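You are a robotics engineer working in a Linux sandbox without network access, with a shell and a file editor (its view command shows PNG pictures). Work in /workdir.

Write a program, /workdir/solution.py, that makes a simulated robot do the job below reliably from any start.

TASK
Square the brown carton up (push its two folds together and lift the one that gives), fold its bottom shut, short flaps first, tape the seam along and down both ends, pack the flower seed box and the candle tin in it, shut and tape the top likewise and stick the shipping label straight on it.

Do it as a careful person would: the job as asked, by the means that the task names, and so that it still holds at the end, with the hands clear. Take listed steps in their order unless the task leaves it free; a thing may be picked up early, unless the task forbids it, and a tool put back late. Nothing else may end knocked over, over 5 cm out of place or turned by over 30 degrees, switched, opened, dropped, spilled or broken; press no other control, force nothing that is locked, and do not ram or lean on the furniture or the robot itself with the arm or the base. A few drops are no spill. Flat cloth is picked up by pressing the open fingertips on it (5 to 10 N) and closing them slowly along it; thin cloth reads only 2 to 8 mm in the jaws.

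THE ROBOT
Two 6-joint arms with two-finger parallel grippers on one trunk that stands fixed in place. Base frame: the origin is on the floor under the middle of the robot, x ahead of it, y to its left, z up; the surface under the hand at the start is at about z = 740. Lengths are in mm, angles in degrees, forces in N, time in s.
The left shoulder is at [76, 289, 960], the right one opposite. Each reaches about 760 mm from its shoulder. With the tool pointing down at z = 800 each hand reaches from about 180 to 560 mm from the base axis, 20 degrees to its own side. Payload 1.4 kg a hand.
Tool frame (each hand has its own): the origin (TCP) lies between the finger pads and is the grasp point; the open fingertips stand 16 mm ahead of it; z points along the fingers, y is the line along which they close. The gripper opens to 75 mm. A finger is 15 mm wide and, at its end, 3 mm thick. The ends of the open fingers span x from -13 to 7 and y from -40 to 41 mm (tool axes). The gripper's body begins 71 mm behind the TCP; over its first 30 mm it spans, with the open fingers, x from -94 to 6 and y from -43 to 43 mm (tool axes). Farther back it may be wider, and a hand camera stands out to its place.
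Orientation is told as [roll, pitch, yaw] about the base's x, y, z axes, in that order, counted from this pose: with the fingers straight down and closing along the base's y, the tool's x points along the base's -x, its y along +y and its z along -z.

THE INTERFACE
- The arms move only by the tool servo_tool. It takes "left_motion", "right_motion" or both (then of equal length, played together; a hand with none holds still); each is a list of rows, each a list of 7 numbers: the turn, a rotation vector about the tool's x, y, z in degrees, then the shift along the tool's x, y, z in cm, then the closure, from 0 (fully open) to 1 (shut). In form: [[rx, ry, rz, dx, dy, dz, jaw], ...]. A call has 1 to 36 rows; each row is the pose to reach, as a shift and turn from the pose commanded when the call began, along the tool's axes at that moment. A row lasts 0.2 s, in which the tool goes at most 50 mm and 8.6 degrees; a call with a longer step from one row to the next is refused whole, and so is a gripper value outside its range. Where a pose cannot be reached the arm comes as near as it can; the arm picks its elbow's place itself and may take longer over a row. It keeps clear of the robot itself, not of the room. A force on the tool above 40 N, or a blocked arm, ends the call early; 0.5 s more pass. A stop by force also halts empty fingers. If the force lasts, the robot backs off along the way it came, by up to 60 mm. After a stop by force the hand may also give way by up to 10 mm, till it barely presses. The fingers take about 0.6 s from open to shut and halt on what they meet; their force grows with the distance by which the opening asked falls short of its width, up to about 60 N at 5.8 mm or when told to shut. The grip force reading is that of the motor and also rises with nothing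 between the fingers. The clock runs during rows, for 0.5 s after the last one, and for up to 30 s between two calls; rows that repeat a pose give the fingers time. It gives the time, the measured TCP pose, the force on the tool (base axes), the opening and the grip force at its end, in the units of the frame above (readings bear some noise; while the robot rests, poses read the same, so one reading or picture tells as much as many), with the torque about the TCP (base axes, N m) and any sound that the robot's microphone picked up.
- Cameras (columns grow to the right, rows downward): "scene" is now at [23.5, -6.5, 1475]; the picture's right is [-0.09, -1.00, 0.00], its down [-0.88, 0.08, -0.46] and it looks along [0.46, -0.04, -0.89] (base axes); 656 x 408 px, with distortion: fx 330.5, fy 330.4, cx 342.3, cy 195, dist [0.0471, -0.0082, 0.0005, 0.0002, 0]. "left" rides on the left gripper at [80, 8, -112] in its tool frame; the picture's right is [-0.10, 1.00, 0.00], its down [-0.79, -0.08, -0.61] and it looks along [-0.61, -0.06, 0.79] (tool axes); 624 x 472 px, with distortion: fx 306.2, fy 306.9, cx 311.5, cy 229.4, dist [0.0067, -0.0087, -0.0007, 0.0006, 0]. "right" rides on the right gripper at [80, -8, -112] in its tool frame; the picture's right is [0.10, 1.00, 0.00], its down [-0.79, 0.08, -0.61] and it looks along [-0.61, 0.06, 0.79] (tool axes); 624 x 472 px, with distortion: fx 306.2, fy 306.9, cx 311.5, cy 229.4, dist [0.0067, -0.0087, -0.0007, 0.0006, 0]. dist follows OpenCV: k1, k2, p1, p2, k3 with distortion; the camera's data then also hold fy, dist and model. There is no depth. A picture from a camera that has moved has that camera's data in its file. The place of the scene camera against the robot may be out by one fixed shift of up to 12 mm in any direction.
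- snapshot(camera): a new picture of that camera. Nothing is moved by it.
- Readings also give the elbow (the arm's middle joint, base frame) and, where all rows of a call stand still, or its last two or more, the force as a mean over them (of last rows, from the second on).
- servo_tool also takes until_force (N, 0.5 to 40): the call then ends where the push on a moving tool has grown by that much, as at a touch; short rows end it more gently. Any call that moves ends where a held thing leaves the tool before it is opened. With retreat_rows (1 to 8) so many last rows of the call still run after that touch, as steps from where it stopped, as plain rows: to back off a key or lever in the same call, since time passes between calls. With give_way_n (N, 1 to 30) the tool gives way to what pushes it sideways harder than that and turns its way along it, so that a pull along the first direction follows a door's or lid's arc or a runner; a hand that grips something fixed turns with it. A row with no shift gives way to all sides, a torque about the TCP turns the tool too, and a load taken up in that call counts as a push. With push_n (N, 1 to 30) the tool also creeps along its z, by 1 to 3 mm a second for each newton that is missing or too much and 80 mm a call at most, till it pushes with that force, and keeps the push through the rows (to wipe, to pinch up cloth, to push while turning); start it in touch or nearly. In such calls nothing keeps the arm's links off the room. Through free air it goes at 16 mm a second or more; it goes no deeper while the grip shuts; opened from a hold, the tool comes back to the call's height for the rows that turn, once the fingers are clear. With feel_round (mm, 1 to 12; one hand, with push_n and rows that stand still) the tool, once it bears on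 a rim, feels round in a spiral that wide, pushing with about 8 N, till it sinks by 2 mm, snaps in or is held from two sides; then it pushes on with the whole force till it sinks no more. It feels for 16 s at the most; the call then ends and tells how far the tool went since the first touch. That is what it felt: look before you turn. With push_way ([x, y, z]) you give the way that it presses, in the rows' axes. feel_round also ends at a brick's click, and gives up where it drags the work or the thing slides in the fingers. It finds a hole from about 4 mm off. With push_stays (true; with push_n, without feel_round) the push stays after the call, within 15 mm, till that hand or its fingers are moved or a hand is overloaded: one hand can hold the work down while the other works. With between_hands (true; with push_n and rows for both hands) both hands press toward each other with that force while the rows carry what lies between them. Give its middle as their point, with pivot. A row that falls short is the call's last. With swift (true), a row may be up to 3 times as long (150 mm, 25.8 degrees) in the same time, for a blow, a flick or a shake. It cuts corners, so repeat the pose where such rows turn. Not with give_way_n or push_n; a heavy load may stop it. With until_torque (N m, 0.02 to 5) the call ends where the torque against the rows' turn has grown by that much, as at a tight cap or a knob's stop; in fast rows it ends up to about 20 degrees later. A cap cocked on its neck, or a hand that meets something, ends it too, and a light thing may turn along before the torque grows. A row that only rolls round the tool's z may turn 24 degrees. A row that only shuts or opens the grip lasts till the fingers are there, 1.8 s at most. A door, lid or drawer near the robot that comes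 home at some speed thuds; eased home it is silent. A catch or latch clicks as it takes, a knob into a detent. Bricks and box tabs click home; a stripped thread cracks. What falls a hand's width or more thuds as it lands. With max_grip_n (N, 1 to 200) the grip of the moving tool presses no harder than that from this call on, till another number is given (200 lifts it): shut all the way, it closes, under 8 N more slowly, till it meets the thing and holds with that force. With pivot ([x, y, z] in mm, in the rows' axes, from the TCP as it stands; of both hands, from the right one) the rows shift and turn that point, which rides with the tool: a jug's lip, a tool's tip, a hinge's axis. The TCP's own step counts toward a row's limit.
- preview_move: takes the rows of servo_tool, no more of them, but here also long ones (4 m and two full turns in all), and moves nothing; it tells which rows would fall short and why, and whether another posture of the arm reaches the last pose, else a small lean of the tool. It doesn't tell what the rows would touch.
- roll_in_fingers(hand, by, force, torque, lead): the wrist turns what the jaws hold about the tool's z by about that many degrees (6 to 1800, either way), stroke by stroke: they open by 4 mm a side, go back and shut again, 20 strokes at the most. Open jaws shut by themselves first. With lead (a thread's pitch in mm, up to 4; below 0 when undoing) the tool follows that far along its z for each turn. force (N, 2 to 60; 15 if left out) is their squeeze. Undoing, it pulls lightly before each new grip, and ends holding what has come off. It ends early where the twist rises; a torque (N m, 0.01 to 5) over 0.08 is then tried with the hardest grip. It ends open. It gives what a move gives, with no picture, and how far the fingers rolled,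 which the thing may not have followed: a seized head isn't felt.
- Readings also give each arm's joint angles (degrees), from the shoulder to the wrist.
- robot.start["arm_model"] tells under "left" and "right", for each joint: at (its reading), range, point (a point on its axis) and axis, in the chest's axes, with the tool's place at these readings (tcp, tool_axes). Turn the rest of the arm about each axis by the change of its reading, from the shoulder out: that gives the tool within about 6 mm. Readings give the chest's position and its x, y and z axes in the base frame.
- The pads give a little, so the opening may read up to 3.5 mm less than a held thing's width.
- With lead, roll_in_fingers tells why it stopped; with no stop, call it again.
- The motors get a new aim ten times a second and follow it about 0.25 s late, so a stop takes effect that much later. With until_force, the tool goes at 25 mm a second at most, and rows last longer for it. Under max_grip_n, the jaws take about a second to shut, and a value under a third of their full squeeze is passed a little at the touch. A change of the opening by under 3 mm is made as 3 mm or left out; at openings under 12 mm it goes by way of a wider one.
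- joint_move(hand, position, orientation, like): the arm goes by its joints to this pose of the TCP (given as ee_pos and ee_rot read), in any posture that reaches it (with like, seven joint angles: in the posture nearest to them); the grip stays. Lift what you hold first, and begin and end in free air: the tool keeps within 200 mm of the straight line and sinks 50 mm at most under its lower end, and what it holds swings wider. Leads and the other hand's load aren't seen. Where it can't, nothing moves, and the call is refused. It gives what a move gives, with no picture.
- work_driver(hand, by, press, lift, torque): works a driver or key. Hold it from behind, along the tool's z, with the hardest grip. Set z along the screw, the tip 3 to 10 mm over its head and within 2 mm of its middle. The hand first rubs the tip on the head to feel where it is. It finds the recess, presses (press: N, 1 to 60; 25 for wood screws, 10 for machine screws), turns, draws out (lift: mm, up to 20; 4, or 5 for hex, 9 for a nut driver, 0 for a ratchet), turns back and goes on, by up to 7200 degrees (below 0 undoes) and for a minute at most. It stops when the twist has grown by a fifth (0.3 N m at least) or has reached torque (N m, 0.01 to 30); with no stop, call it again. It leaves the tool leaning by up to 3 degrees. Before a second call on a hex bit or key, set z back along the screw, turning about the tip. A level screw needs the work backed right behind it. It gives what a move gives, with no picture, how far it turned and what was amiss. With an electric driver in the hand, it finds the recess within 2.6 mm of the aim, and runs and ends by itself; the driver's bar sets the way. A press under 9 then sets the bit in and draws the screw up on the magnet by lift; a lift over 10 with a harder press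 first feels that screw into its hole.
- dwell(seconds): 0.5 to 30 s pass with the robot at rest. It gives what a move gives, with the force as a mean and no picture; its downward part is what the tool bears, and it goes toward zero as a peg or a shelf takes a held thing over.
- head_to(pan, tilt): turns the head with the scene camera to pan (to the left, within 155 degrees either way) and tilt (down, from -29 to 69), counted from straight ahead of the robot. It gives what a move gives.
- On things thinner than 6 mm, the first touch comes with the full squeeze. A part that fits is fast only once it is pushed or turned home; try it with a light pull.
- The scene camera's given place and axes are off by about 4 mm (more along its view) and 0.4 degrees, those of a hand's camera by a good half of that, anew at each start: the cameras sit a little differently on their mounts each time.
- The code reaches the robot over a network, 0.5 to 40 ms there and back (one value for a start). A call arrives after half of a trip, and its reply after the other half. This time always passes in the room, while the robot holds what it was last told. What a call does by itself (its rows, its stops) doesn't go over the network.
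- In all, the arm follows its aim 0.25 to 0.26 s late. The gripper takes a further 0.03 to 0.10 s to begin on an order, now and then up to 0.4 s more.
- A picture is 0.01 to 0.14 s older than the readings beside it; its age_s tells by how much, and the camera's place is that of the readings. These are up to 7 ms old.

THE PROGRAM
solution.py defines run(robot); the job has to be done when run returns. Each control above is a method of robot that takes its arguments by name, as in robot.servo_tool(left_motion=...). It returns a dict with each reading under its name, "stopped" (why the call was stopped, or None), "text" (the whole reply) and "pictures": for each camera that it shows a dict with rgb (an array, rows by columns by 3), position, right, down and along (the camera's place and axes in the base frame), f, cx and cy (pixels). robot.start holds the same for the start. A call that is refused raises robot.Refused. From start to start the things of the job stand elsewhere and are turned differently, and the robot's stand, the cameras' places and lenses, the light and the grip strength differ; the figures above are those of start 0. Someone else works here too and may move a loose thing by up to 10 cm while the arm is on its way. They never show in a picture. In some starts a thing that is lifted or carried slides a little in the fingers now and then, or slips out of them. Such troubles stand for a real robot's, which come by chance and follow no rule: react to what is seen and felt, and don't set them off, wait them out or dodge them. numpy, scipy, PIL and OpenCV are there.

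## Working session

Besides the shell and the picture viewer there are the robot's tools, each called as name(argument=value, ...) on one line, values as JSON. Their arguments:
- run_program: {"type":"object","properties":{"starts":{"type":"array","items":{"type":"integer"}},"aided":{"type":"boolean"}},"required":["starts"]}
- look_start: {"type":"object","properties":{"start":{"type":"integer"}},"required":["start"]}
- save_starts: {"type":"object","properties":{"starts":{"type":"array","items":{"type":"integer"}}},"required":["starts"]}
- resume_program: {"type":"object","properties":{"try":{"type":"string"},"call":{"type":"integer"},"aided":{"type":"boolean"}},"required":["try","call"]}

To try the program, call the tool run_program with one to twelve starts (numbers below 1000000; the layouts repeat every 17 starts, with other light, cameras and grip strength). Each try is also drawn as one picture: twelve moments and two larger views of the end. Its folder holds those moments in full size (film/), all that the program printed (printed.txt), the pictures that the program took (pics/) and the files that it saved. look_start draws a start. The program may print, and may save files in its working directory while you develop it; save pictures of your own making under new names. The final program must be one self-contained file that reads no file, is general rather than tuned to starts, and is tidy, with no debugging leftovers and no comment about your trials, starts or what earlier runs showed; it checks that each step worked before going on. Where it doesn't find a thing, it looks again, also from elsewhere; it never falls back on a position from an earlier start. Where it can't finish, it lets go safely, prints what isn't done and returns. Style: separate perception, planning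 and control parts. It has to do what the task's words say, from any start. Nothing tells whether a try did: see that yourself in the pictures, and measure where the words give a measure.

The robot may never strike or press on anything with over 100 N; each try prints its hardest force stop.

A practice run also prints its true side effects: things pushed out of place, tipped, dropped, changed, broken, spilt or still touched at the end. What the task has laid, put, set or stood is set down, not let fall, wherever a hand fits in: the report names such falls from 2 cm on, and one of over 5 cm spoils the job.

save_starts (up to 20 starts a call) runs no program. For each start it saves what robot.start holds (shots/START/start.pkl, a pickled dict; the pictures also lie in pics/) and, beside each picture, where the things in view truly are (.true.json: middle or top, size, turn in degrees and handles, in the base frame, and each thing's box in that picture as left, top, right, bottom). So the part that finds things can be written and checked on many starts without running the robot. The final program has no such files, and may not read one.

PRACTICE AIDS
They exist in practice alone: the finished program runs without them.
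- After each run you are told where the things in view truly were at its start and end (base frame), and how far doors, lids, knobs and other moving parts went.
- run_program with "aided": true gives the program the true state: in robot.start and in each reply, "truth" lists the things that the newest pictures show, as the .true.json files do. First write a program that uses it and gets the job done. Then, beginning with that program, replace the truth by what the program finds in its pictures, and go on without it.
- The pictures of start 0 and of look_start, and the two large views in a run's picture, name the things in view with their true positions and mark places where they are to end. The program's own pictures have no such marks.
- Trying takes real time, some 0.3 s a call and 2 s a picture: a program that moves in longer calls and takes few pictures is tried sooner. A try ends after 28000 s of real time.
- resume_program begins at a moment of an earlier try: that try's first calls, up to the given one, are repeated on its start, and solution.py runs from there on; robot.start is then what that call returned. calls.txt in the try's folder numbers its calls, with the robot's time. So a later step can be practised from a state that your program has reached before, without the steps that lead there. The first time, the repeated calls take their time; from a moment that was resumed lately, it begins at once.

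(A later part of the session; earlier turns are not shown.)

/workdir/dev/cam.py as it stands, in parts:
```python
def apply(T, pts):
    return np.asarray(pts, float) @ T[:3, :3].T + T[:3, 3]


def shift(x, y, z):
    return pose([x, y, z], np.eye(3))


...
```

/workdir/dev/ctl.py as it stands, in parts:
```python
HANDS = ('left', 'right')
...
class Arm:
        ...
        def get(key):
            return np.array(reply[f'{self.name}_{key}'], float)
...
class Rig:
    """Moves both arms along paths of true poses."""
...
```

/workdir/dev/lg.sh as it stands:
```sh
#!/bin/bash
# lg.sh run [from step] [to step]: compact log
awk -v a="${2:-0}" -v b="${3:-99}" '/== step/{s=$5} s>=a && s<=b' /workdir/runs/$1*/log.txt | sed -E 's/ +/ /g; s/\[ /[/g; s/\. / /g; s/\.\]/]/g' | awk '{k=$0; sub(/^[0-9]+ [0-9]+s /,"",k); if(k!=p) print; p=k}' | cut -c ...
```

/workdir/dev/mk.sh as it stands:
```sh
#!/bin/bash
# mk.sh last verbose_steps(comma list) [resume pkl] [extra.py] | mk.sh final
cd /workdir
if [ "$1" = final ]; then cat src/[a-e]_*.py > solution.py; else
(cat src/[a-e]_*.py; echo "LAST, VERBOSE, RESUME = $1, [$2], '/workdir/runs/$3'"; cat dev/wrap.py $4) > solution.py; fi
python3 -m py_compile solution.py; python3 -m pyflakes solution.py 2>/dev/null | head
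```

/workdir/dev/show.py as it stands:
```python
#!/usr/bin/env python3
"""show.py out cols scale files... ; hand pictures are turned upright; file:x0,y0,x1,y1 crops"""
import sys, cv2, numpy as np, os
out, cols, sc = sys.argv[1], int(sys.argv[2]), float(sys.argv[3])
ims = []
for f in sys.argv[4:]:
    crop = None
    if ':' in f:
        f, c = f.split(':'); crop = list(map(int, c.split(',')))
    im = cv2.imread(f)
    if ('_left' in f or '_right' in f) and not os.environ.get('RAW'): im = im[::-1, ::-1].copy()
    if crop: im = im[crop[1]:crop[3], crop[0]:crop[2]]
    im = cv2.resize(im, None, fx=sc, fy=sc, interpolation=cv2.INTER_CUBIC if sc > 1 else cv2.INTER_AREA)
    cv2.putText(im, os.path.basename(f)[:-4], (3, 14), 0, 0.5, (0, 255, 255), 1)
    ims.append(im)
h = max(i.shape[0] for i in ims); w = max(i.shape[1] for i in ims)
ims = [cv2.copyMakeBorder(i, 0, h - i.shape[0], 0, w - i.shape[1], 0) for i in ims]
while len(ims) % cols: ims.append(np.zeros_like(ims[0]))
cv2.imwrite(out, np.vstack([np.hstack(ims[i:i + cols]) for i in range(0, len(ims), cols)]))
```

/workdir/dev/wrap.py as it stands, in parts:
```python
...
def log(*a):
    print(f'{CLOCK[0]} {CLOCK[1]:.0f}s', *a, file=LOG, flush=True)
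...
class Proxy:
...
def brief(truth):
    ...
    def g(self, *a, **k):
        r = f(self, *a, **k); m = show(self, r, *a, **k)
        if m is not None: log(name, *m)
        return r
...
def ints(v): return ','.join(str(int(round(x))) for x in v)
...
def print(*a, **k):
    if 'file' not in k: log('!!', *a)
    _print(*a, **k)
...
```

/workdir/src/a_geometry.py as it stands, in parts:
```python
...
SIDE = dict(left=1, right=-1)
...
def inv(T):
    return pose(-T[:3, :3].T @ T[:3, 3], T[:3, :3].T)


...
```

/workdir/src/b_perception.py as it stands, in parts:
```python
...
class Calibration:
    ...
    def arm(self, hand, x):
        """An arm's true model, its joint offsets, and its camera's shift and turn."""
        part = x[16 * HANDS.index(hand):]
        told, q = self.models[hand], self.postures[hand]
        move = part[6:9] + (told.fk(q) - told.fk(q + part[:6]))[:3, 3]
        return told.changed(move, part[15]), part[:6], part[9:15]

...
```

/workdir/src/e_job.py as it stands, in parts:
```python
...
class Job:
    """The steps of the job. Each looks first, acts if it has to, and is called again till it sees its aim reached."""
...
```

```bash
cd /workdir && dev/lg.sh 083_start44 7 7 | grep play | grep -v TOUCH | sed -n 3,16p; grep -n "" runs/081_start44/calls.txt | sed -n 226,241p | cut -c1-200; grep -c "observe flat" runs/0[78]*/log.txt >/dev/null; for f in runs/0[678]*/log.txt; do awk '/== step/{s=$5} s==7 && /TOUCH/{n++} s==7 && /STOP|FORCE/{x="!"} END{if(n) printf "%s%s ", n/2, x}' $f; done
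```

```text
218 287s play L 395,31,753 lag -4,0,-1 F -1,1,1 | R 450,-366,754 lag 1,0,-1 F 0,-1,0 |
220 288s play L 390,31,752 lag 1,0,1 F 1,0,1 | R 451,-367,753 lag 0,1,-1 F -2,1,0 |
223 289s play L 386,33,739 lag 5,-2,2 F -3,5,5 | R 455,-368,750 lag -4,3,-10 F -2,-2,5 |
225 291s play L 387,15,743 lag 6,2,-1 F -3,8,8 | R 454,-357,750 lag -3,-1,-11 F 2,-9,4 |
227 292s play L 387,13,744 lag 6,4,-3 F -3,17,9 | R 453,-354,752 lag -3,-4,-1 F 1,-14,0 |
229 294s play L 387,14,744 lag 5,3,-3 F -4,15,8 | R 453,-354,769 lag -4,2,2 F 2,-12,-1 |
231 295s play L 387,15,743 lag 6,2,-1 F -2,10,8 | R 454,-351,800 lag -6,9,3 F 3,-9,0 |
233 297s play L 387,17,742 lag 5,0,0 F -2,9,10 | R 458,-340,845 lag -13,25,2 F 2,-9,1 |
235 299s play L 387,21,741 lag 6,-4,0 F -4,10,13 | R 482,-317,882 lag -43,57,-2 F 5,-14,5 |
237 300s play L 387,24,738 lag 6,-8,3 F -4,10,11 | R 453,-219,895 lag -19,8,-7 F -1,0,2 |
239 302s play R 443,-204,893 lag -11,5,-8 F 0,-2,6 |
241 302s play L 388,24,740 lag 4,-7,3 F -3,7,4 |
243 304s play L 383,55,742 lag 5,-1,2 F -1,-1,-1 |
245 306s play L 376,161,890 lag 0,2,0 F -1,-1,-1 |
226:226 310.0 s servo_tool
227:227 310.1 s preview_move
228:228 311.8 s servo_tool
229:229 311.9 s preview_move
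230:230 313.4 s servo_tool
231:231 313.4 s preview_move
232:232 314.6 s servo_tool
233:233 314.6 s preview_move
234:234 315.9 s servo_tool
235:235 316.0 s preview_move
236:236 317.7 s servo_tool
237:237 317.8 s preview_move
238:238 319.1 s servo_tool
239:239 319.9 s joint_move
240:240 320.6 s joint_move
241:241 320.7 s preview_move
0.5 1.5 0.5 1 1 1 1 1 1 1 1 1 1 1 1 1 1 1 1 1 1 1 3! 1 1 1 1 1 1 1 
```

```bash
cd /workdir && for f in runs/0[78]*/log.txt; do grep TOUCH $f | sed -n 2p | sed -E 's/.*TOUCH //; s/[][]/ /g' | awk '{printf "%s/%s  ", $3,$6}'; done; sed -n '/^def flat_shape/,/^def lying/p' src/b_perception.py
```

```text
/  2./7.2  2.5/7.7  -2.6/6.4  1.9/11.4  0.6/10.6  1.2/8.2  1.1/9.1  0.9/8.6  -0.8/8.5  0.8/8.3  2.7/8.7  0.3/10.  0.3/8.3  0.4/6.6  0.2/6.  -0.2/8.2  1.9/7.2  -1.6/9.2  -0.3/8.9  -0.8/9.2  0.7/10.5  1.3/9.8  0.8/5.7  0.1/9.9  0.1/8.9  -0./9.8  2.4/9.6  def flat_shape():
    return dict(card=[corners((-110, -126, 0), (260, 126, 10))])


def lying_shape(corner=90.0):
```

```bash
cd /workdir && cat > solution.py <<'E'
def run(robot):
    s = robot.start
    for k in ('left_ee_pos','left_force','right_ee_pos','right_ee_rot','right_force','right_joint angles','right_grip_width'): print(k, s[k])
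    r = robot.snapshot(camera='scene')
    print([(t['name'], t.get('now'), t['centre'], t.get('tilt')) for t in r['truth'] if t['name'] in ('brown carton', 'brown carton left wall', 'brown carton back wall')])
    robot.snapshot(camera='right')
E
```

```text
(no output)
```

resume_program(try="081_start44", call=236, aided=true)

```text
start 44: the program ran to its end; ended at 318 s after 2 calls; force stops 0; side effects: wo carton is still touched; wo carton right is still touched; wo carton back is still touched; picture: runs/084_start44/film.png
truly, at the start (base frame, mm): brown carton middle [335.0, -187.0, 742.0], turned -99.0 degrees; flower seed box middle [255.0, 47.0, 760.0], turned 131.0 degrees; brown carton inside top [291.0, -179.0, 818.0], turned -99.0 degrees; candle tin middle [417.0, 144.0, 761.0], turned 163.0 degrees; shipping label middle [525.0, 116.0, 815.0], turned -76.0 degrees; spare tape roll middle [335.0, 355.0, 764.0], turned -90.0 degrees; brown carton left bottom flap middle [257.0, -138.0, 748.0], turned to 0.0 degrees (shut 90.0, open 0.0); brown carton left wall middle [341.0, -152.0, 748.0], turned to 2.0 degrees (shut 90.0, open 0.0); brown carton front bottom flap middle [248.0, -172.0, 742.0], turned to 0.0 degrees (shut 90.0, open 0.0); brown carton left top flap middle [425.0, -165.0, 748.0], turned to 0.0 degrees (shut 90.0, open 0.0); brown carton front top flap middle [423.0, -201.0, 742.0], turned to 0.0 degrees (shut 90.0, open 0.0); brown carton back bottom flap middle [224.0, -320.0, 751.0], turned to 0.0 degrees (shut 90.0, open 0.0); brown carton back wall middle [312.0, -334.0, 751.0], turned to 178.0 degrees (shut 90.0, open 0.0); brown carton back top flap middle [399.0, -349.0, 751.0], turned to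 0.0 degrees (shut 90.0, open 0.0); spare printer roll middle [555.0, 325.0, 780.0], turned -90.0 degrees; label feeder middle [550.0, 122.0, 777.0], turned -76.0 degrees
truly, at the end (base frame, mm): brown carton middle [416.0, -90.0, 763.0], turned -80.0 degrees; flower seed box middle [365.0, 240.0, 760.0], turned -179.0 degrees; brown carton inside top [369.0, -84.0, 839.0], turned -80.0 degrees; candle tin middle [263.0, 199.0, 761.0], turned -27.0 degrees; shipping label middle [525.0, 116.0, 815.0], turned -76.0 degrees; brown carton left wall middle [409.0, -51.0, 775.0], turned to 11.7 degrees (shut 90.0, open 0.0); brown carton right wall middle [447.0, -265.0, 814.0], turned to 11.7 degrees (shut 90.0, open 0.0); brown carton left bottom flap middle [325.0, -66.0, 774.0], turned to 0.4 degrees (shut 90.0, open 0.0); brown carton right bottom flap middle [364.0, -280.0, 814.0], turned to 0.0 degrees (shut 90.0, open 0.0); brown carton left top flap middle [492.0, -36.0, 775.0], turned to 0.0 degrees (shut 90.0, open 0.0); brown carton back wall middle [440.0, -226.0, 826.0], turned to 168.3 degrees (shut 90.0, open 0.0); brown carton front bottom flap middle [328.0, -106.0, 763.0], turned to 0.0 degrees (shut 90.0, open 0.0); brown carton back bottom flap middle [353.0, -241.0, 826.0], turned to 0.0 degrees (shut 90.0, open 0.0); brown carton front top flap middle [503.0, -75.0, 763.0], turned to 0.0 degrees (shut 90.0, open 0.0); brown carton back top flap middle [528.0, -210.0, 826.0], turned to 0.0 degrees (shut 90.0, open 0.0); label feeder middle [550.0, 122.0, 777.0], turned -76.0 degrees
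truly, parts that move: brown carton left bottom flap turns from 90 (shut) to 0 (open) degrees: 0 at the start, 0 to 0.4 on the way, 0.4 at the end; brown carton left wall turns from 90 (shut) to 0 (open) degrees: 2 at the start, 2 to 11.7 on the way, 11.7 at the end; brown carton front bottom flap turns from 90 (shut) to 0 (open) degrees: 0 at the start, 0 to 0 on the way, 0 at the end; brown carton left top flap turns from 90 (shut) to 0 (open) degrees: 0 at the start, 0 to 0 on the way, 0 at the end; brown carton front top flap turns from 90 (shut) to 0 (open) degrees: 0 at the start, 0 to 0 on the way, 0 at the end; brown carton back bottom flap turns from 90 (shut) to 0 (open) degrees: 0 at the start, 0 to 0 on the way, 0 at the end; brown carton back wall turns from 90 (shut) to 0 (open) degrees: 178 at the start, 168.3 to 178 on the way, 168.3 at the end; brown carton back top flap turns from 90 (shut) to 0 (open) degrees: 0 at the start, 0 to 0 on the way, 0 at the end
left_ee_pos [383.2, 17.3, 762.1]
left_force [-3.1, 7.4, 7.4]
right_ee_pos [461.2, -343.8, 859.5]
right_ee_rot [44.6, -9.5, -3.8]
right_force [2.1, -8.8, 1.7]
right_joint angles [-21.2, 48.5, 0.0, 73.3, 66.2, 45.1, -24.7]
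right_grip_width 5.7
[('brown carton', None, [416.0, -90.0, 763.0], 11), ('brown carton left wall', 11.7, [409.0, -51.0, 775.0], None), ('brown carton back wall', 168.3, [440.0, -226.0, 826.0], None)]
```

```bash
cd /workdir && ls runs/084_start44/pics; python3 dev/show.py tmp/a.png 2 1 $(ls runs/084_start44/pics/*.png | tail -2)
```

```text
270_scene.json
270_scene.png
271_right.json
271_right.png
```

View /workdir/tmp/a.png

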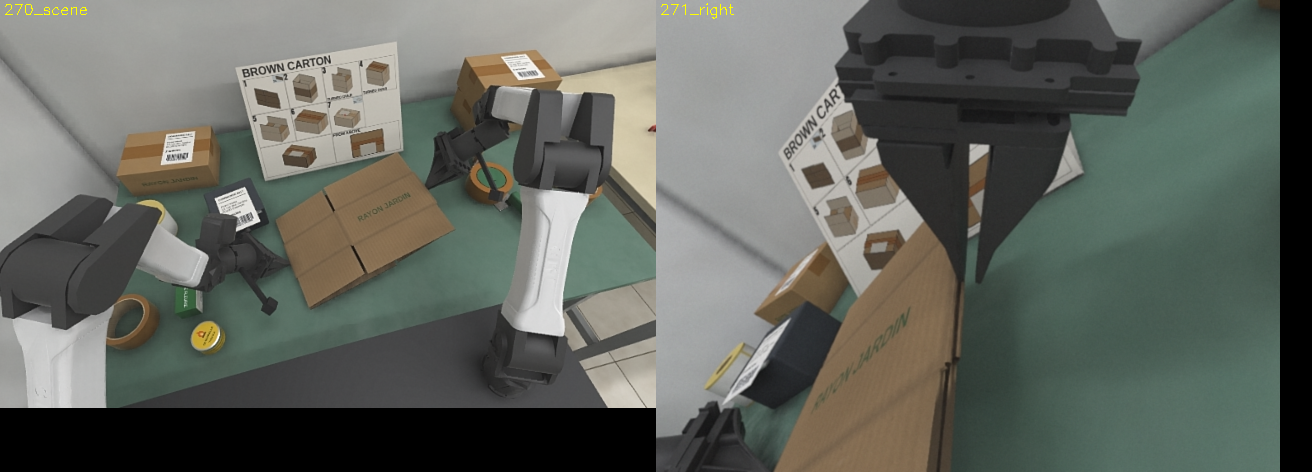

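```bash
cd /workdir && dev/mk.sh 17 7,11
```

```text
(no output)
```

run_program(starts=[44,47,48,49], aided=true)

```text
start 44: the program ran to its end; ended at 1199 s after 1181 calls; force stops 1, the hardest at 40 N; side effects: none; picture: runs/085_start44/film.png
truly, at the start (base frame, mm): brown carton middle [335.0, -187.0, 742.0], turned -99.0 degrees; flower seed box middle [255.0, 47.0, 760.0], turned 131.0 degrees; brown carton inside top [291.0, -179.0, 818.0], turned -99.0 degrees; candle tin middle [417.0, 144.0, 761.0], turned 163.0 degrees; shipping label middle [525.0, 116.0, 815.0], turned -76.0 degrees; spare tape roll middle [335.0, 355.0, 764.0], turned -90.0 degrees; brown carton left bottom flap middle [257.0, -138.0, 748.0], turned to 0.0 degrees (shut 90.0, open 0.0); brown carton left wall middle [341.0, -152.0, 748.0], turned to 2.0 degrees (shut 90.0, open 0.0); brown carton front bottom flap middle [248.0, -172.0, 742.0], turned to 0.0 degrees (shut 90.0, open 0.0); brown carton left top flap middle [425.0, -165.0, 748.0], turned to 0.0 degrees (shut 90.0, open 0.0); brown carton front top flap middle [423.0, -201.0, 742.0], turned to 0.0 degrees (shut 90.0, open 0.0); brown carton back bottom flap middle [224.0, -320.0, 751.0], turned to 0.0 degrees (shut 90.0, open 0.0); brown carton back wall middle [312.0, -334.0, 751.0], turned to 178.0 degrees (shut 90.0, open 0.0); brown carton back top flap middle [399.0, -349.0, 751.0], turned to 0.0 degrees (shut 90.0, open 0.0); spare printer roll middle [555.0, 325.0, 780.0], turned -90.0 degrees; label feeder middle [550.0, 122.0, 777.0], turned -76.0 degrees
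truly, at the end (base frame, mm): brown carton middle [451.0, -182.0, 792.0], turned -166.0 degrees; shipping label middle [425.0, -79.0, 845.0], turned -76.0 degrees; spare tape roll middle [335.0, 355.0, 764.0], turned -90.0 degrees; green tape gun middle [446.0, -561.0, 769.0], turned 14.0 degrees; spare tape roll middle [415.0, -755.0, 764.0], turned -90.0 degrees; spare printer roll middle [555.0, 325.0, 780.0], turned -90.0 degrees; brown carton back wall middle [412.0, -33.0, 792.0], turned to 90.9 degrees (shut 90.0, open 0.0); label feeder middle [550.0, 122.0, 777.0], turned -76.0 degrees; brown carton right wall middle [323.0, -134.0, 792.0], turned to 89.1 degrees (shut 90.0, open 0.0); brown carton back top flap middle [421.0, -70.0, 843.0], turned to 90.3 degrees (shut 90.0, open 0.0)
truly, parts that move: brown carton left bottom flap turns from 90 (shut) to 0 (open) degrees: 0 at the start, 0 to 137.6 on the way, 89.7 at the end; brown carton left wall turns from 90 (shut) to 0 (open) degrees: 2 at the start, 2 to 135 on the way, 89.1 at the end; brown carton front bottom flap turns from 90 (shut) to 0 (open) degrees: 0 at the start, -4.9 to 90.3 on the way, 90 at the end; brown carton left top flap turns from 90 (shut) to 0 (open) degrees: 0 at the start, 0 to 148.3 on the way, 90 at the end; brown carton front top flap turns from 90 (shut) to 0 (open) degrees: 0 at the start, -1 to 90.3 on the way, 90.2 at the end; brown carton back bottom flap turns from 90 (shut) to 0 (open) degrees: 0 at the start, -12.8 to 90.3 on the way, 90 at the end; brown carton back wall turns from 90 (shut) to 0 (open) degrees: 178 at the start, 45 to 178 on the way, 90.9 at the end; brown carton back top flap turns from 90 (shut) to 0 (open) degrees: 0 at the start, -5.9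 to 90.3 on the way, 90.3 at the end
[0:0] [1:6] [2:52] [3:52] [4:89] [5:126] [6:148] [7:194] [8:243] [9:265] [10:407] trouble: stopped in row 1 (right hand): the force on the tool passed its limit at 40 N (the readings are from after the stop)
[11:608] [12:674] [13:722] trouble: the candle tin has been moved
[14:781] [15:909] [16:1076] end [1181, 1198.8]

start 47: the program ran to its end; ended at 1219 s after 1248 calls; force stops 0; side effects: none; picture: runs/085_start47/film.png
truly, at the start (base frame, mm): brown carton middle [389.0, -217.0, 742.0], turned -100.0 degrees; flower seed box middle [335.0, -7.0, 760.0], turned 78.0 degrees; brown carton inside top [345.0, -209.0, 818.0], turned -100.0 degrees; candle tin middle [301.0, 100.0, 761.0], turned -118.0 degrees; shipping label middle [536.0, 24.0, 815.0], turned -104.0 degrees; brown carton left wall middle [395.0, -182.0, 748.0], turned to 2.0 degrees (shut 90.0, open 0.0); brown carton front bottom flap middle [301.0, -201.0, 742.0], turned to 0.0 degrees (shut 90.0, open 0.0); brown carton left bottom flap middle [312.0, -167.0, 748.0], turned to 0.0 degrees (shut 90.0, open 0.0); brown carton back wall middle [362.0, -364.0, 751.0], turned to 178.0 degrees (shut 90.0, open 0.0); brown carton back bottom flap middle [275.0, -348.0, 751.0], turned to 0.0 degrees (shut 90.0, open 0.0); brown carton left top flap middle [479.0, -197.0, 748.0], turned to 0.0 degrees (shut 90.0, open 0.0); brown carton front top flap middle [476.0, -232.0, 742.0], turned to 0.0 degrees (shut 90.0, open 0.0); brown carton back top flap middle [450.0, -380.0, 751.0], turned to 0.0 degrees (shut 90.0, open 0.0); spare tape roll middle [385.0, 255.0, 764.0], turned -90.0 degrees; leaflet middle [674.0, -318.0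, 873.0], turned -101.0 degrees; label feeder middle [561.0, 18.0, 777.0], turned -104.0 degrees
truly, at the end (base frame, mm): brown carton middle [447.0, -262.0, 792.0], turned -168.0 degrees; shipping label middle [425.0, -155.0, 845.0], turned -77.0 degrees; spare tape roll middle [385.0, 255.0, 764.0], turned -90.0 degrees; brown carton right top flap middle [358.0, -202.0, 839.0], turned to 90.8 degrees (shut 90.0, open 0.0); brown carton right wall middle [321.0, -210.0, 792.0], turned to 88.8 degrees (shut 90.0, open 0.0); brown carton front top flap middle [439.0, -225.0, 843.0], turned to 90.3 degrees (shut 90.0, open 0.0); green tape gun middle [482.0, -669.0, 769.0], turned -12.0 degrees
truly, parts that move: brown carton left wall turns from 90 (shut) to 0 (open) degrees: 2 at the start, 2 to 135 on the way, 88.8 at the end; brown carton front bottom flap turns from 90 (shut) to 0 (open) degrees: 0 at the start, -0.9 to 90.3 on the way, 90.1 at the end; brown carton left bottom flap turns from 90 (shut) to 0 (open) degrees: 0 at the start, 0 to 159.6 on the way, 89.7 at the end; brown carton back wall turns from 90 (shut) to 0 (open) degrees: 178 at the start, 45 to 178 on the way, 91.2 at the end; brown carton back bottom flap turns from 90 (shut) to 0 (open) degrees: 0 at the start, -13.5 to 90.3 on the way, 90 at the end; brown carton left top flap turns from 90 (shut) to 0 (open) degrees: 0 at the start, 0 to 149.2 on the way, 90.5 at the end; brown carton front top flap turns from 90 (shut) to 0 (open) degrees: 0 at the start, -2.2 to 90.4 on the way, 90.3 at the end; brown carton back top flap turns from 90 (shut) to 0 (open) degrees: 0 at the start, -7 to 90.4 on the way, 90.3 at the end
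[0:0] [1:6] [2:54] [3:54] [4:95] [5:136] [6:162] [7:207] [8:258] [9:280] [10:450] [11:628] [12:696] [13:740] [14:784] trouble: stopped in row 19 (right hand): the held thing left the tool
[15:935] [16:1107] end [1248, 1219.2]

start 48: the program ran to its end; ended at 748 s after 660 calls; force stops 0; side effects: none; picture: runs/085_start48/film.png
truly, at the start (base frame, mm): flower seed box middle [502.0, 65.0, 760.0], turned -51.0 degrees; brown carton inside top [506.0, -318.0, 818.0], turned -115.0 degrees; candle tin middle [425.0, -84.0, 761.0], turned -43.0 degrees; shipping label middle [657.0, 19.0, 815.0], turned -95.0 degrees; brown carton front bottom flap middle [466.0, -300.0, 742.0], turned to 0.0 degrees (shut 90.0, open 0.0); brown carton left bottom flap middle [484.0, -270.0, 748.0], turned to 0.0 degrees (shut 90.0, open 0.0); brown carton back bottom flap middle [404.0, -436.0, 751.0], turned to 0.0 degrees (shut 90.0, open 0.0); brown carton right bottom flap middle [393.0, -470.0, 744.0], turned to -0.0 degrees (shut 90.0, open 0.0); brown carton left wall middle [561.0, -305.0, 748.0], turned to 2.0 degrees (shut 90.0, open 0.0); brown carton back wall middle [484.0, -473.0, 751.0], turned to 178.0 degrees (shut 90.0, open 0.0); spare tape roll middle [485.0, 255.0, 764.0], turned -90.0 degrees; brown carton left top flap middle [639.0, -340.0, 748.0], turned to 0.0 degrees (shut 90.0, open 0.0); brown carton front top flap middle [628.0, -374.0, 742.0], turned to 0.0 degrees (shut 90.0, open 0.0); brown carton back top flap middle [565.0, -510.0, 751.0], turned to 0.0 degrees (shut 90.0, open 0.0)
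truly, at the end (base frame, mm): brown carton middle [303.0, -121.0, 862.0], turned -89.0 degrees; flower seed box middle [383.0, 208.0, 760.0], turned -119.0 degrees; brown carton inside top [379.0, -120.0, 909.0], turned -89.0 degrees; candle tin middle [488.0, 151.0, 761.0], turned -168.0 degrees; shipping label middle [657.0, 19.0, 815.0], turned -95.0 degrees; brown carton right bottom flap middle [380.0, -195.0, 915.0], turned to 84.3 degrees (shut 90.0, open 0.0); brown carton left bottom flap middle [378.0, -47.0, 909.0], turned to 93.8 degrees (shut 90.0, open 0.0); brown carton front bottom flap middle [301.0, -121.0, 951.0], turned to 0.6 degrees (shut 90.0, open 0.0); brown carton back bottom flap middle [456.0, -121.0, 955.0], turned to -1.5 degrees (shut 90.0, open 0.0); brown carton right wall middle [381.0, -233.0, 864.0], turned to 89.2 degrees (shut 90.0, open 0.0); brown carton left wall middle [379.0, -9.0, 864.0], turned to 89.2 degrees (shut 90.0, open 0.0); brown carton back wall middle [457.0, -121.0, 866.0], turned to 90.8 degrees (shut 90.0, open 0.0); brown carton right top flap middle [383.0, -232.0, 780.0], turned to 0.4 degrees (shut 90.0, open 0.0); brown carton left top flap middle [382.0, -10.0, 779.0], turned to 1.5 degrees (shut 90.0, open 0.0); brown carton front top flap middle [305.0, -121.0, 773.0], turned to -1.4 degrees (shut 90.0, open 0.0); brown carton back top flap middle [459.0, -121.0, 778.0], turned to 1.1 degrees (shut 90.0, open 0.0)
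truly, parts that move: brown carton front bottom flap turns from 90 (shut) to 0 (open) degrees: 0 at the start, -1.2 to 0.7 on the way, 0.6 at the end; brown carton left bottom flap turns from 90 (shut) to 0 (open) degrees: 0 at the start, -28 to 154 on the way, 93.8 at the end; brown carton back bottom flap turns from 90 (shut) to 0 (open) degrees: 0 at the start, -13.8 to 11.6 on the way, -1.5 at the end; brown carton right bottom flap turns from 90 (shut) to 0 (open) degrees: -0 at the start, -4.4 to 139.2 on the way, 84.3 at the end; brown carton left wall turns from 90 (shut) to 0 (open) degrees: 2 at the start, 2 to 135 on the way, 89.2 at the end; brown carton back wall turns from 90 (shut) to 0 (open) degrees: 178 at the start, 45 to 178 on the way, 90.8 at the end; brown carton left top flap turns from 90 (shut) to 0 (open) degrees: 0 at the start, 0 to 2.5 on the way, 1.5 at the end; brown carton front top flap turns from 90 (shut) to 0 (open) degrees: 0 at the start, -2.5 to 4.5 on the way, -1.4 at the end
[0:0] [1:6] [2:52] [3:52] [4:122] [5:168] [6:212] [7:257] [8:310] [9:336] trouble: the flap is not between the fingers
trouble: the flap is not between the fingers
trouble: the flap is not between the fingers
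not done: fold the bottom shut

start 49: the program ran to its end; ended at 1052 s after 1062 calls; force stops 0; side effects: none; picture: runs/085_start49/film.png
truly, at the start (base frame, mm): brown carton middle [369.0, -47.0, 742.0], turned -66.0 degrees; flower seed box middle [374.0, 279.0, 760.0], turned -20.0 degrees; brown carton inside top [329.0, -65.0, 818.0], turned -66.0 degrees; candle tin middle [447.0, 159.0, 761.0], turned -176.0 degrees; shipping label middle [537.0, 191.0, 815.0], turned -100.0 degrees; brown carton left bottom flap middle [277.0, -50.0, 748.0], turned to 0.0 degrees (shut 90.0, open 0.0); brown carton front bottom flap middle [288.0, -83.0, 742.0], turned to 0.0 degrees (shut 90.0, open 0.0); brown carton left wall middle [355.0, -15.0, 748.0], turned to 2.0 degrees (shut 90.0, open 0.0); brown carton back bottom flap middle [350.0, -220.0, 751.0], turned to 0.0 degrees (shut 90.0, open 0.0); brown carton back wall middle [431.0, -183.0, 751.0], turned to 178.0 degrees (shut 90.0, open 0.0); brown carton left top flap middle [432.0, 20.0, 748.0], turned to 0.0 degrees (shut 90.0, open 0.0); brown carton front top flap middle [450.0, -10.0, 742.0], turned to 0.0 degrees (shut 90.0, open 0.0); spare tape roll middle [385.0, 405.0, 764.0], turned -90.0 degrees; brown carton back top flap middle [512.0, -147.0, 751.0], turned to 0.0 degrees (shut 90.0, open 0.0); label feeder middle [563.0, 187.0, 777.0], turned -100.0 degrees; spare printer roll middle [605.0, 375.0, 780.0], turned -90.0 degrees
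truly, at the end (base frame, mm): brown carton middle [367.0, 82.0, 829.0], turned 176.0 degrees; brown carton inside top [390.0, 158.0, 789.0], turned 176.0 degrees; candle tin middle [375.0, 160.0, 800.0], turned -112.0 degrees; shipping label middle [537.0, 191.0, 815.0], turned -100.0 degrees; brown carton back top flap middle [344.0, 236.0, 912.0], turned to 2.3 degrees (shut 90.0, open 0.0); brown carton right top flap middle [284.0, 166.0, 849.0], turned to 81.7 degrees (shut 90.0, open 0.0); brown carton back wall middle [378.0, 236.0, 830.0], turned to 90.4 degrees (shut 90.0, open 0.0); brown carton front top flap middle [334.0, 93.0, 910.0], turned to 13.3 degrees (shut 90.0, open 0.0); brown carton right wall middle [269.0, 167.0, 787.0], turned to 89.6 degrees (shut 90.0, open 0.0); brown carton left top flap middle [423.0, 155.0, 899.0], turned to 93.1 degrees (shut 90.0, open 0.0); brown carton back bottom flap middle [394.0, 197.0, 783.0], turned to 89.9 degrees (shut 90.0, open 0.0); spare tape roll middle [385.0, 405.0, 764.0], turned -90.0 degrees; brown carton left wall middle [476.0, 152.0, 872.0], turned to 89.6 degrees (shut 90.0, open 0.0); brown carton front bottom flap middle [390.0, 119.0, 783.0], turned to 89.9 degrees (shut 90.0, open 0.0); brown carton left bottom flap middle [458.0, 153.0, 814.0], turned to 89.7 degrees (shut 90.0, open 0.0); green tape gun middle [456.0, -527.0, 769.0], turned -10.0 degrees
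truly, parts that move: brown carton left bottom flap turns from 90 (shut) to 0 (open) degrees: 0 at the start, 0 to 142.6 on the way, 89.7 at the end; brown carton front bottom flap turns from 90 (shut) to 0 (open) degrees: 0 at the start, -4.5 to 90.3 on the way, 89.9 at the end; brown carton left wall turns from 90 (shut) to 0 (open) degrees: 2 at the start, 2 to 135 on the way, 89.6 at the end; brown carton back bottom flap turns from 90 (shut) to 0 (open) degrees: 0 at the start, -12.6 to 90.4 on the way, 89.9 at the end; brown carton back wall turns from 90 (shut) to 0 (open) degrees: 178 at the start, 45 to 178 on the way, 90.4 at the end; brown carton left top flap turns from 90 (shut) to 0 (open) degrees: 0 at the start, 0 to 155 on the way, 93.1 at the end; brown carton front top flap turns from 90 (shut) to 0 (open) degrees: 0 at the start, -1 to 54.6 on the way, 13.3 at the end; brown carton back top flap turns from 90 (shut) to 0 (open) degrees: 0 at the start, -14.3 to 21 on the way, 2.3 at the end
[0:0] [1:6] [2:52] [3:52] [4:52] [5:91] [6:141] [7:188] [8:241] [9:267] [10:455] [11:633] [12:703] [13:749] [14:798] trouble: the left hand is held up by something
trouble: the flap is not between the fingers
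trouble: the flap is not between the fingers
trouble: the flap is not between the fingers
trouble: the flap is not between the fingers
not done: fold the top shut
```

```bash
cd /workdir && dev/lg.sh 085_start48 9 9 | grep -v refit | cut -c1-110 | head -75
```

```text
336 414s == step 9 fold the bottom shut
336 414s find carton [394.2 -125.2 -89.7] [90 3 5 -3] q0.88
343 425s pic FT=2 w=91 c[317, -124, 866] y-89 t90
359 432s insist 2 4.9/4 6.3/3
367 436s insist -4 9.0/4 7.5/7
375 440s insist -4 6.6/8 -0.0/6
383 445s insist 4 9.0/6 1.8/3
391 450s insist 33 9.0/38 3.8/5
395 453s STOP stopped in row 3 (left hand): the held thing left the tool; the commanded pose is now the measur
404 466s pic LB=-2 RB=41 w=88 c[310, -219, 866] y-84 t90
404 466s find carton [383 -213.5 -84.3] [87 29 2 -2] q0.85
411 476s pic LB=-2 RB=41 w=88 c[310, -219, 866] y-84 t90
415 481s grip right 3.0
424 493s pic LB=-2 RB=41 w=86 c[315, -125, 866] y-90 t90
424 493s find carton [390.1 -127.6 -90.8] [88 17 3 -3] q0.87
431 503s pic LB=-2 RB=41 w=86 c[315, -125, 866] y-90 t90
445 510s insist 0 -0.0/5 0.9/0
451 513s insist 1 1.2/2 2.0/3
457 516s insist 0 2.4/2 2.3/1
465 520s insist -2 1.0/5 -0.0/4
469 524s insist 3 1.6/3 0.6/1
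477 529s insist 16 6.5/17 3.7/4
481 532s STOP stopped in row 4 (left hand): the held thing left the tool; the commanded pose is now the measur
490 541s pic BB=-2 LB=-5 RB=-4 w=87 c[194, -16, 807] y-90 t57
490 541s find carton [222.3 -18.8 -89.8] [90 2 13 25] q0.57
493 549s pic BB=-2 LB=-5 RB=-4 w=87 c[192, -16, 808] y-90 t58
497 554s grip right 0.0
497 554s !! trouble: the flap is not between the fingers
504 565s pic LB=-5 RB=-4 w=87 c[191, -15, 808] y-90 t59
504 565s find carton [224.1 -17.9 -89.9] [90 2 17 19] q0.57
513 576s pic BB=3 LB=-5 RB=-4 w=88 c[190, -15, 808] y-90 t59
517 582s grip right 0.0
517 582s !! trouble: the flap is not between the fingers
524 592s pic LB=-5 RB=-4 w=88 c[190, -14, 809] y-90 t60
524 592s find carton [224.7 -16.5 -90.1] [89 1 19 17] q0.56
529 602s pic BB=4 LB=-5 RB=-4 w=91 c[190, -14, 809] y-90 t59
533 607s grip right 0.0
533 607s !! trouble: the flap is not between the fingers
540 618s pic LB=-5 RB=-4 w=92 c[189, -13, 809] y-90 t60
540 618s find carton [225.3 -10.8 -90.1] [89 2 20 16] q0.55
547 629s pic LB=-5 RB=-4 w=92 c[189, -12, 809] y-90 t60
551 634s grip right 3.0
560 649s pic LB=-5 RB=-4 w=74 c[297, -77, 862] y-90 t88
560 649s find carton [370.5 -98.8 -90 ] [74 -3 7 -8] q0.87
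569 660s pic LB=-5 RB=-4 w=74 c[297, -77, 862] y-90 t88
573 665s grip right 3.0
582 676s pic LB=-5 RB=-4 w=80 c[309, -103, 862] y-90 t88
582 676s find carton [383.5 -115.6 -89.9] [81 -3 6 -6] q0.87
589 687s pic LB=-5 RB=-4 w=80 c[309, -103, 862] y-90 t88
601 693s insist -1 3.1/4 3.4/3
609 697s insist 1 5.6/6 6.1/4
617 702s insist -1 5.4/2 6.5/6
623 705s insist 0 6.1/4 5.9/2
631 710s insist -5 6.2/5 1.9/10
639 715s insist 3 3.7/7 2.2/3
647 720s insist 1 4.1/2 4.7/5
655 724s insist 3 5.9/3 5.6/4
660 748s !! not done: fold the bottom shut
```

```bash
cd /workdir && dev/lg.sh 085_start49 14 14 | grep -v refit | cut -c1-130 | head -50
```

```text
798 820s == step 14 fold the top shut
798 820s find carton [379.9 -62.1 -91.9] [93 3 4 2] q0.82
805 830s pic FB=90 LB=90 RB=90 w=88 c[457, -62, 792] y-92 t90
823 839s insist 2 6.4/2 7.8/4
831 843s insist -1 9.0/9 8.9/10
839 847s insist -2 2.6/6 1.8/4
847 851s insist 2 4.8/4 4.8/4
855 857s insist -1 6.7/4 6.2/3
863 861s insist -1 3.8/9 2.3/3
869 864s insist 1 3.6/3 3.3/2
877 868s insist 6 5.0/4 6.2/7
887 898s pic LT=94 RT=82 w=88 c[452, -71, 792] y-93 t90
887 898s find carton [374.9 -70.8 -93.1] [92 85 4 -1] q0.86
892 907s pic FB=90 LT=94 RT=82 w=88 c[452, -71, 792] y-93 t90
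896 912s grip right 3.0
905 925s pic RT=82 w=88 c[447, -181, 792] y-167 t90
905 925s find carton [424.8 -109.2 12.3] [94 84 -4 3] q0.89
912 933s pic BB=90 FB=90 LB=90 LT=94 RT=82 w=88 c[447, -181, 792] y-167 t90
930 942s insist 3 10.8/4 6.5/1
938 946s insist 5 14.0/24 11.6/12
946 950s insist -10 4.8/13 0.0/21
954 954s insist 7 8.8/13 4.4/10
962 959s insist 34 9.0/41 5.1/4
968 966s STOP stopped in row 11 (left hand): the held thing left the tool; the commanded pose is now the measured one
974 975s pic BB=90 BT=-8 FB=90 FT=13 LB=90 LT=93 RT=81 w=89 c[387, 101, 832] y179 t90
974 975s find carton [372.4 215 -92.3] [89 92 -20 50] q0.76
978 981s settle ('left', '450,239,946', 'lag', '49,-2,-18', '3,25,78,86,61,-87')
978 981s !! trouble: the left hand is held up by something
985 989s pic BB=90 BT=2 FT=13 LB=90 LT=93 RB=90 RT=81 w=89 c[366, 86, 831] y170 t90
985 989s find carton [392 167 -4.5] [91 87 -7 51] q0.72
994 994s pic BB=90 BT=3 FB=90 FT=13 LB=90 LT=93 RT=82 w=90 c[371, 75, 826] y170 t84
998 999s grip left 0.0
998 999s !! trouble: the flap is not between the fingers
1005 1005s pic BB=90 BT=2 FB=90 FT=13 LB=90 LT=93 RB=90 RT=82 w=90 c[367, 81, 831] y170 t90
1005 1005s find carton [392.9 161.9 -4.5] [91 88 -7 54] q0.73
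1014 1010s pic BB=90 BT=3 FB=90 FT=13 LB=90 LT=93 RT=82 w=90 c[371, 74, 825] y170 t83
1018 1015s grip left 0.0
1018 1015s !! trouble: the flap is not between the fingers
1025 1021s pic BB=90 BT=2 FT=13 LB=90 LT=93 RB=90 RT=82 w=90 c[366, 80, 831] y170 t90
1025 1021s find carton [392 160.8 -4.9] [91 90 -7 52] q0.74
1034 1026s pic BB=90 BT=3 FB=90 FT=13 LB=90 LT=93 RT=82 w=90 c[371, 73, 826] y171 t84
1038 1031s grip left 0.0
1038 1031s !! trouble: the flap is not between the fingers
1045 1037s pic BB=90 BT=2 FB=90 FT=13 LB=90 LT=93 RT=82 w=90 c[367, 83, 830] y175 t90
1045 1037s find carton [387.5 165 -1.2] [91 90 -6 44] q0.75
1052 1041s pic BB=90 BT=4 FB=90 FT=13 LB=90 LT=93 RT=82 w=90 c[372, 76, 824] y175 t83
1056 1047s grip left 0.0
1056 1047s !! trouble: the flap is not between the fingers
1062 1052s !! not done: fold the top shut
```

```bash
cd /workdir; sed -n '/^LONG\|^CARD\|^SHORT/p' src/b_perception.py; sed -n '/^def carton_solids/,/^def flat_shape/p' src/b_perception.py
```

```text
LONG, SHORT, WALL, CARD = 223.0, 153.0, 101.0, 3.5
SHORT_HINGE, LONG_HINGE, SHORT_TIP, LONG_TIP = 47.0, 50.5, 124.0, 127.0
def carton_solids(corner=90.0, upper=(0, 0, 0, 0), lower=(0, 0, 0, 0)):
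    """Walls and flaps about the carton's middle, x along its long side; flaps from the +x wall on, to the left."""
    s, c = sincos(corner)
    along, across = LONG / 2 * X, SHORT / 2 * vec(c, s, 0)
    posts = [along - across, along + across, across - along, -along - across]
    solids = []
    for i in range(4):
        a, b = posts[i], posts[(i + 1) % 4]
        way = unit(b - a)
        out = vec(way[1], -way[0], 0)
        hinge, tip = (LONG_HINGE, LONG_TIP) if i % 2 else (SHORT_HINGE, SHORT_TIP)
        solids.append(np.array([p + z * Z + t * out for p in (a, b) for z in (-hinge, hinge) for t in (-CARD / 2, CARD / 2)]))
        for sign, angle in ((1, upper[i]), (-1, lower[i])):
            sine, cosine = sincos(angle)
            reach, face = sign * cosine * Z - sine * out, sign * sine * Z + cosine * out
            solids.append(np.array([p + sign * hinge * Z + r * reach + t * face for p in (a + 3 * way, b - 3 * way)
                                    for r in (0, tip - hinge) for t in (-CARD / 2, CARD / 2)]))
    return solids


def flat_shape():
```

```bash
cd /workdir && cat > dev/x_fold.py <<'E'
_play, _fold = Rig.play, Job.fold
FOLD = [None]
def play(g, paths, *a, **k):
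    r = _play(g, paths, *a, **k)
    f = FOLD[0]
    if f and len(paths) == 2:
        t = g.robot._r.snapshot(camera='scene')['truth']; F = inv(f.frame @ shift(0, 0, f.hinge))
        if len(paths['left']) > 2: t = t + g.robot._r.snapshot(camera='left')['truth']
        log('PAD', *[f"{h[0]} {ints(apply(F @ g.arm[h].pose, (1.5, SIDE[h] * g.arm[h].width / 2, 15.5)))} lag {ints(g.arm[h].lag)} ff {ints(g.arm[h].push)} w{g.arm[h].width:.0f} |" for h in HANDS], brief(t))
    return r
Rig.play = play
def fold(j, f):
    FOLD[0] = f
    try: return _fold(j, f)
    finally: FOLD[0] = None
Job.fold = fold
def attempt(self, step):
    for _ in range(TIMES):
        if step(): return True
Job.attempt = attempt
TIMES = 1
E
dev/mk.sh 10 "" 085_start48/state9.pkl dev/x_fold.py
```

```text
(no output)
```

resume_program(try="085_start48", call=336, aided=true)

```text
start 48: the program ran to its end; ended at 474 s after 90 calls; force stops 0; side effects: none; picture: runs/086_start48/film.png
truly, at the start (base frame, mm): flower seed box middle [502.0, 65.0, 760.0], turned -51.0 degrees; brown carton inside top [506.0, -318.0, 818.0], turned -115.0 degrees; candle tin middle [425.0, -84.0, 761.0], turned -43.0 degrees; shipping label middle [657.0, 19.0, 815.0], turned -95.0 degrees; brown carton front bottom flap middle [466.0, -300.0, 742.0], turned to 0.0 degrees (shut 90.0, open 0.0); brown carton left bottom flap middle [484.0, -270.0, 748.0], turned to 0.0 degrees (shut 90.0, open 0.0); brown carton back bottom flap middle [404.0, -436.0, 751.0], turned to 0.0 degrees (shut 90.0, open 0.0); brown carton right bottom flap middle [393.0, -470.0, 744.0], turned to -0.0 degrees (shut 90.0, open 0.0); brown carton left wall middle [561.0, -305.0, 748.0], turned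 to 2.0 degrees (shut 90.0, open 0.0); brown carton back wall middle [484.0, -473.0, 751.0], turned to 178.0 degrees (shut 90.0, open 0.0); spare tape roll middle [485.0, 255.0, 764.0], turned -90.0 degrees; brown carton left top flap middle [639.0, -340.0, 748.0], turned to 0.0 degrees (shut 90.0, open 0.0); brown carton front top flap middle [628.0, -374.0, 742.0], turned to 0.0 degrees (shut 90.0, open 0.0); brown carton back top flap middle [565.0, -510.0, 751.0], turned to 0.0 degrees (shut 90.0, open 0.0)
truly, at the end (base frame, mm): brown carton middle [317.0, -126.0, 866.0], turned -89.0 degrees; flower seed box middle [383.0, 208.0, 760.0], turned -119.0 degrees; brown carton inside top [394.0, -125.0, 911.0], turned -89.0 degrees; candle tin middle [488.0, 151.0, 761.0], turned -168.0 degrees; shipping label middle [657.0, 19.0, 815.0], turned -95.0 degrees; brown carton right bottom flap middle [395.0, -199.0, 915.0], turned to 87.3 degrees (shut 90.0, open 0.0); brown carton left bottom flap middle [393.0, -51.0, 914.0], turned to 89.6 degrees (shut 90.0, open 0.0); brown carton front bottom flap middle [318.0, -126.0, 955.0], turned to 0.7 degrees (shut 90.0, open 0.0); brown carton right wall middle [396.0, -237.0, 866.0], turned to 90.0 degrees (shut 90.0, open 0.0); brown carton back bottom flap middle [471.0, -124.0, 955.0], turned to 0.4 degrees (shut 90.0, open 0.0); brown carton left wall middle [392.0, -13.0, 866.0], turned to 90.0 degrees (shut 90.0, open 0.0); brown carton back wall middle [471.0, -124.0, 866.0], turned to 90.0 degrees (shut 90.0, open 0.0); brown carton right top flap middle [396.0, -237.0, 782.0], turned to -0.0 degrees (shut 90.0, open 0.0); brown carton left top flap middle [392.0, -13.0, 782.0], turned to -0.0 degrees (shut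 90.0, open 0.0); brown carton front top flap middle [318.0, -126.0, 778.0], turned to 0.9 degrees (shut 90.0, open 0.0); brown carton back top flap middle [470.0, -124.0, 778.0], turned to 1.1 degrees (shut 90.0, open 0.0)
truly, parts that move: brown carton front bottom flap turns from 90 (shut) to 0 (open) degrees: 0 at the start, -0.1 to 0.7 on the way, 0.7 at the end; brown carton left bottom flap turns from 90 (shut) to 0 (open) degrees: 0 at the start, 0 to 147.4 on the way, 89.6 at the end; brown carton back bottom flap turns from 90 (shut) to 0 (open) degrees: 0 at the start, -13.8 to 5.9 on the way, 0.4 at the end; brown carton right bottom flap turns from 90 (shut) to 0 (open) degrees: -0 at the start, -0 to 143.8 on the way, 87.3 at the end; brown carton left wall turns from 90 (shut) to 0 (open) degrees: 2 at the start, 2 to 135 on the way, 90 at the end; brown carton back wall turns from 90 (shut) to 0 (open) degrees: 178 at the start, 45 to 178 on the way, 90 at the end; brown carton left top flap turns from 90 (shut) to 0 (open) degrees: 0 at the start, 0 to 0 on the way, -0 at the end; brown carton front top flap turns from 90 (shut) to 0 (open) degrees: 0 at the start, 0 to 4.5 on the way, 0.9 at the end
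[9:336] not done: fold the bottom shut
```

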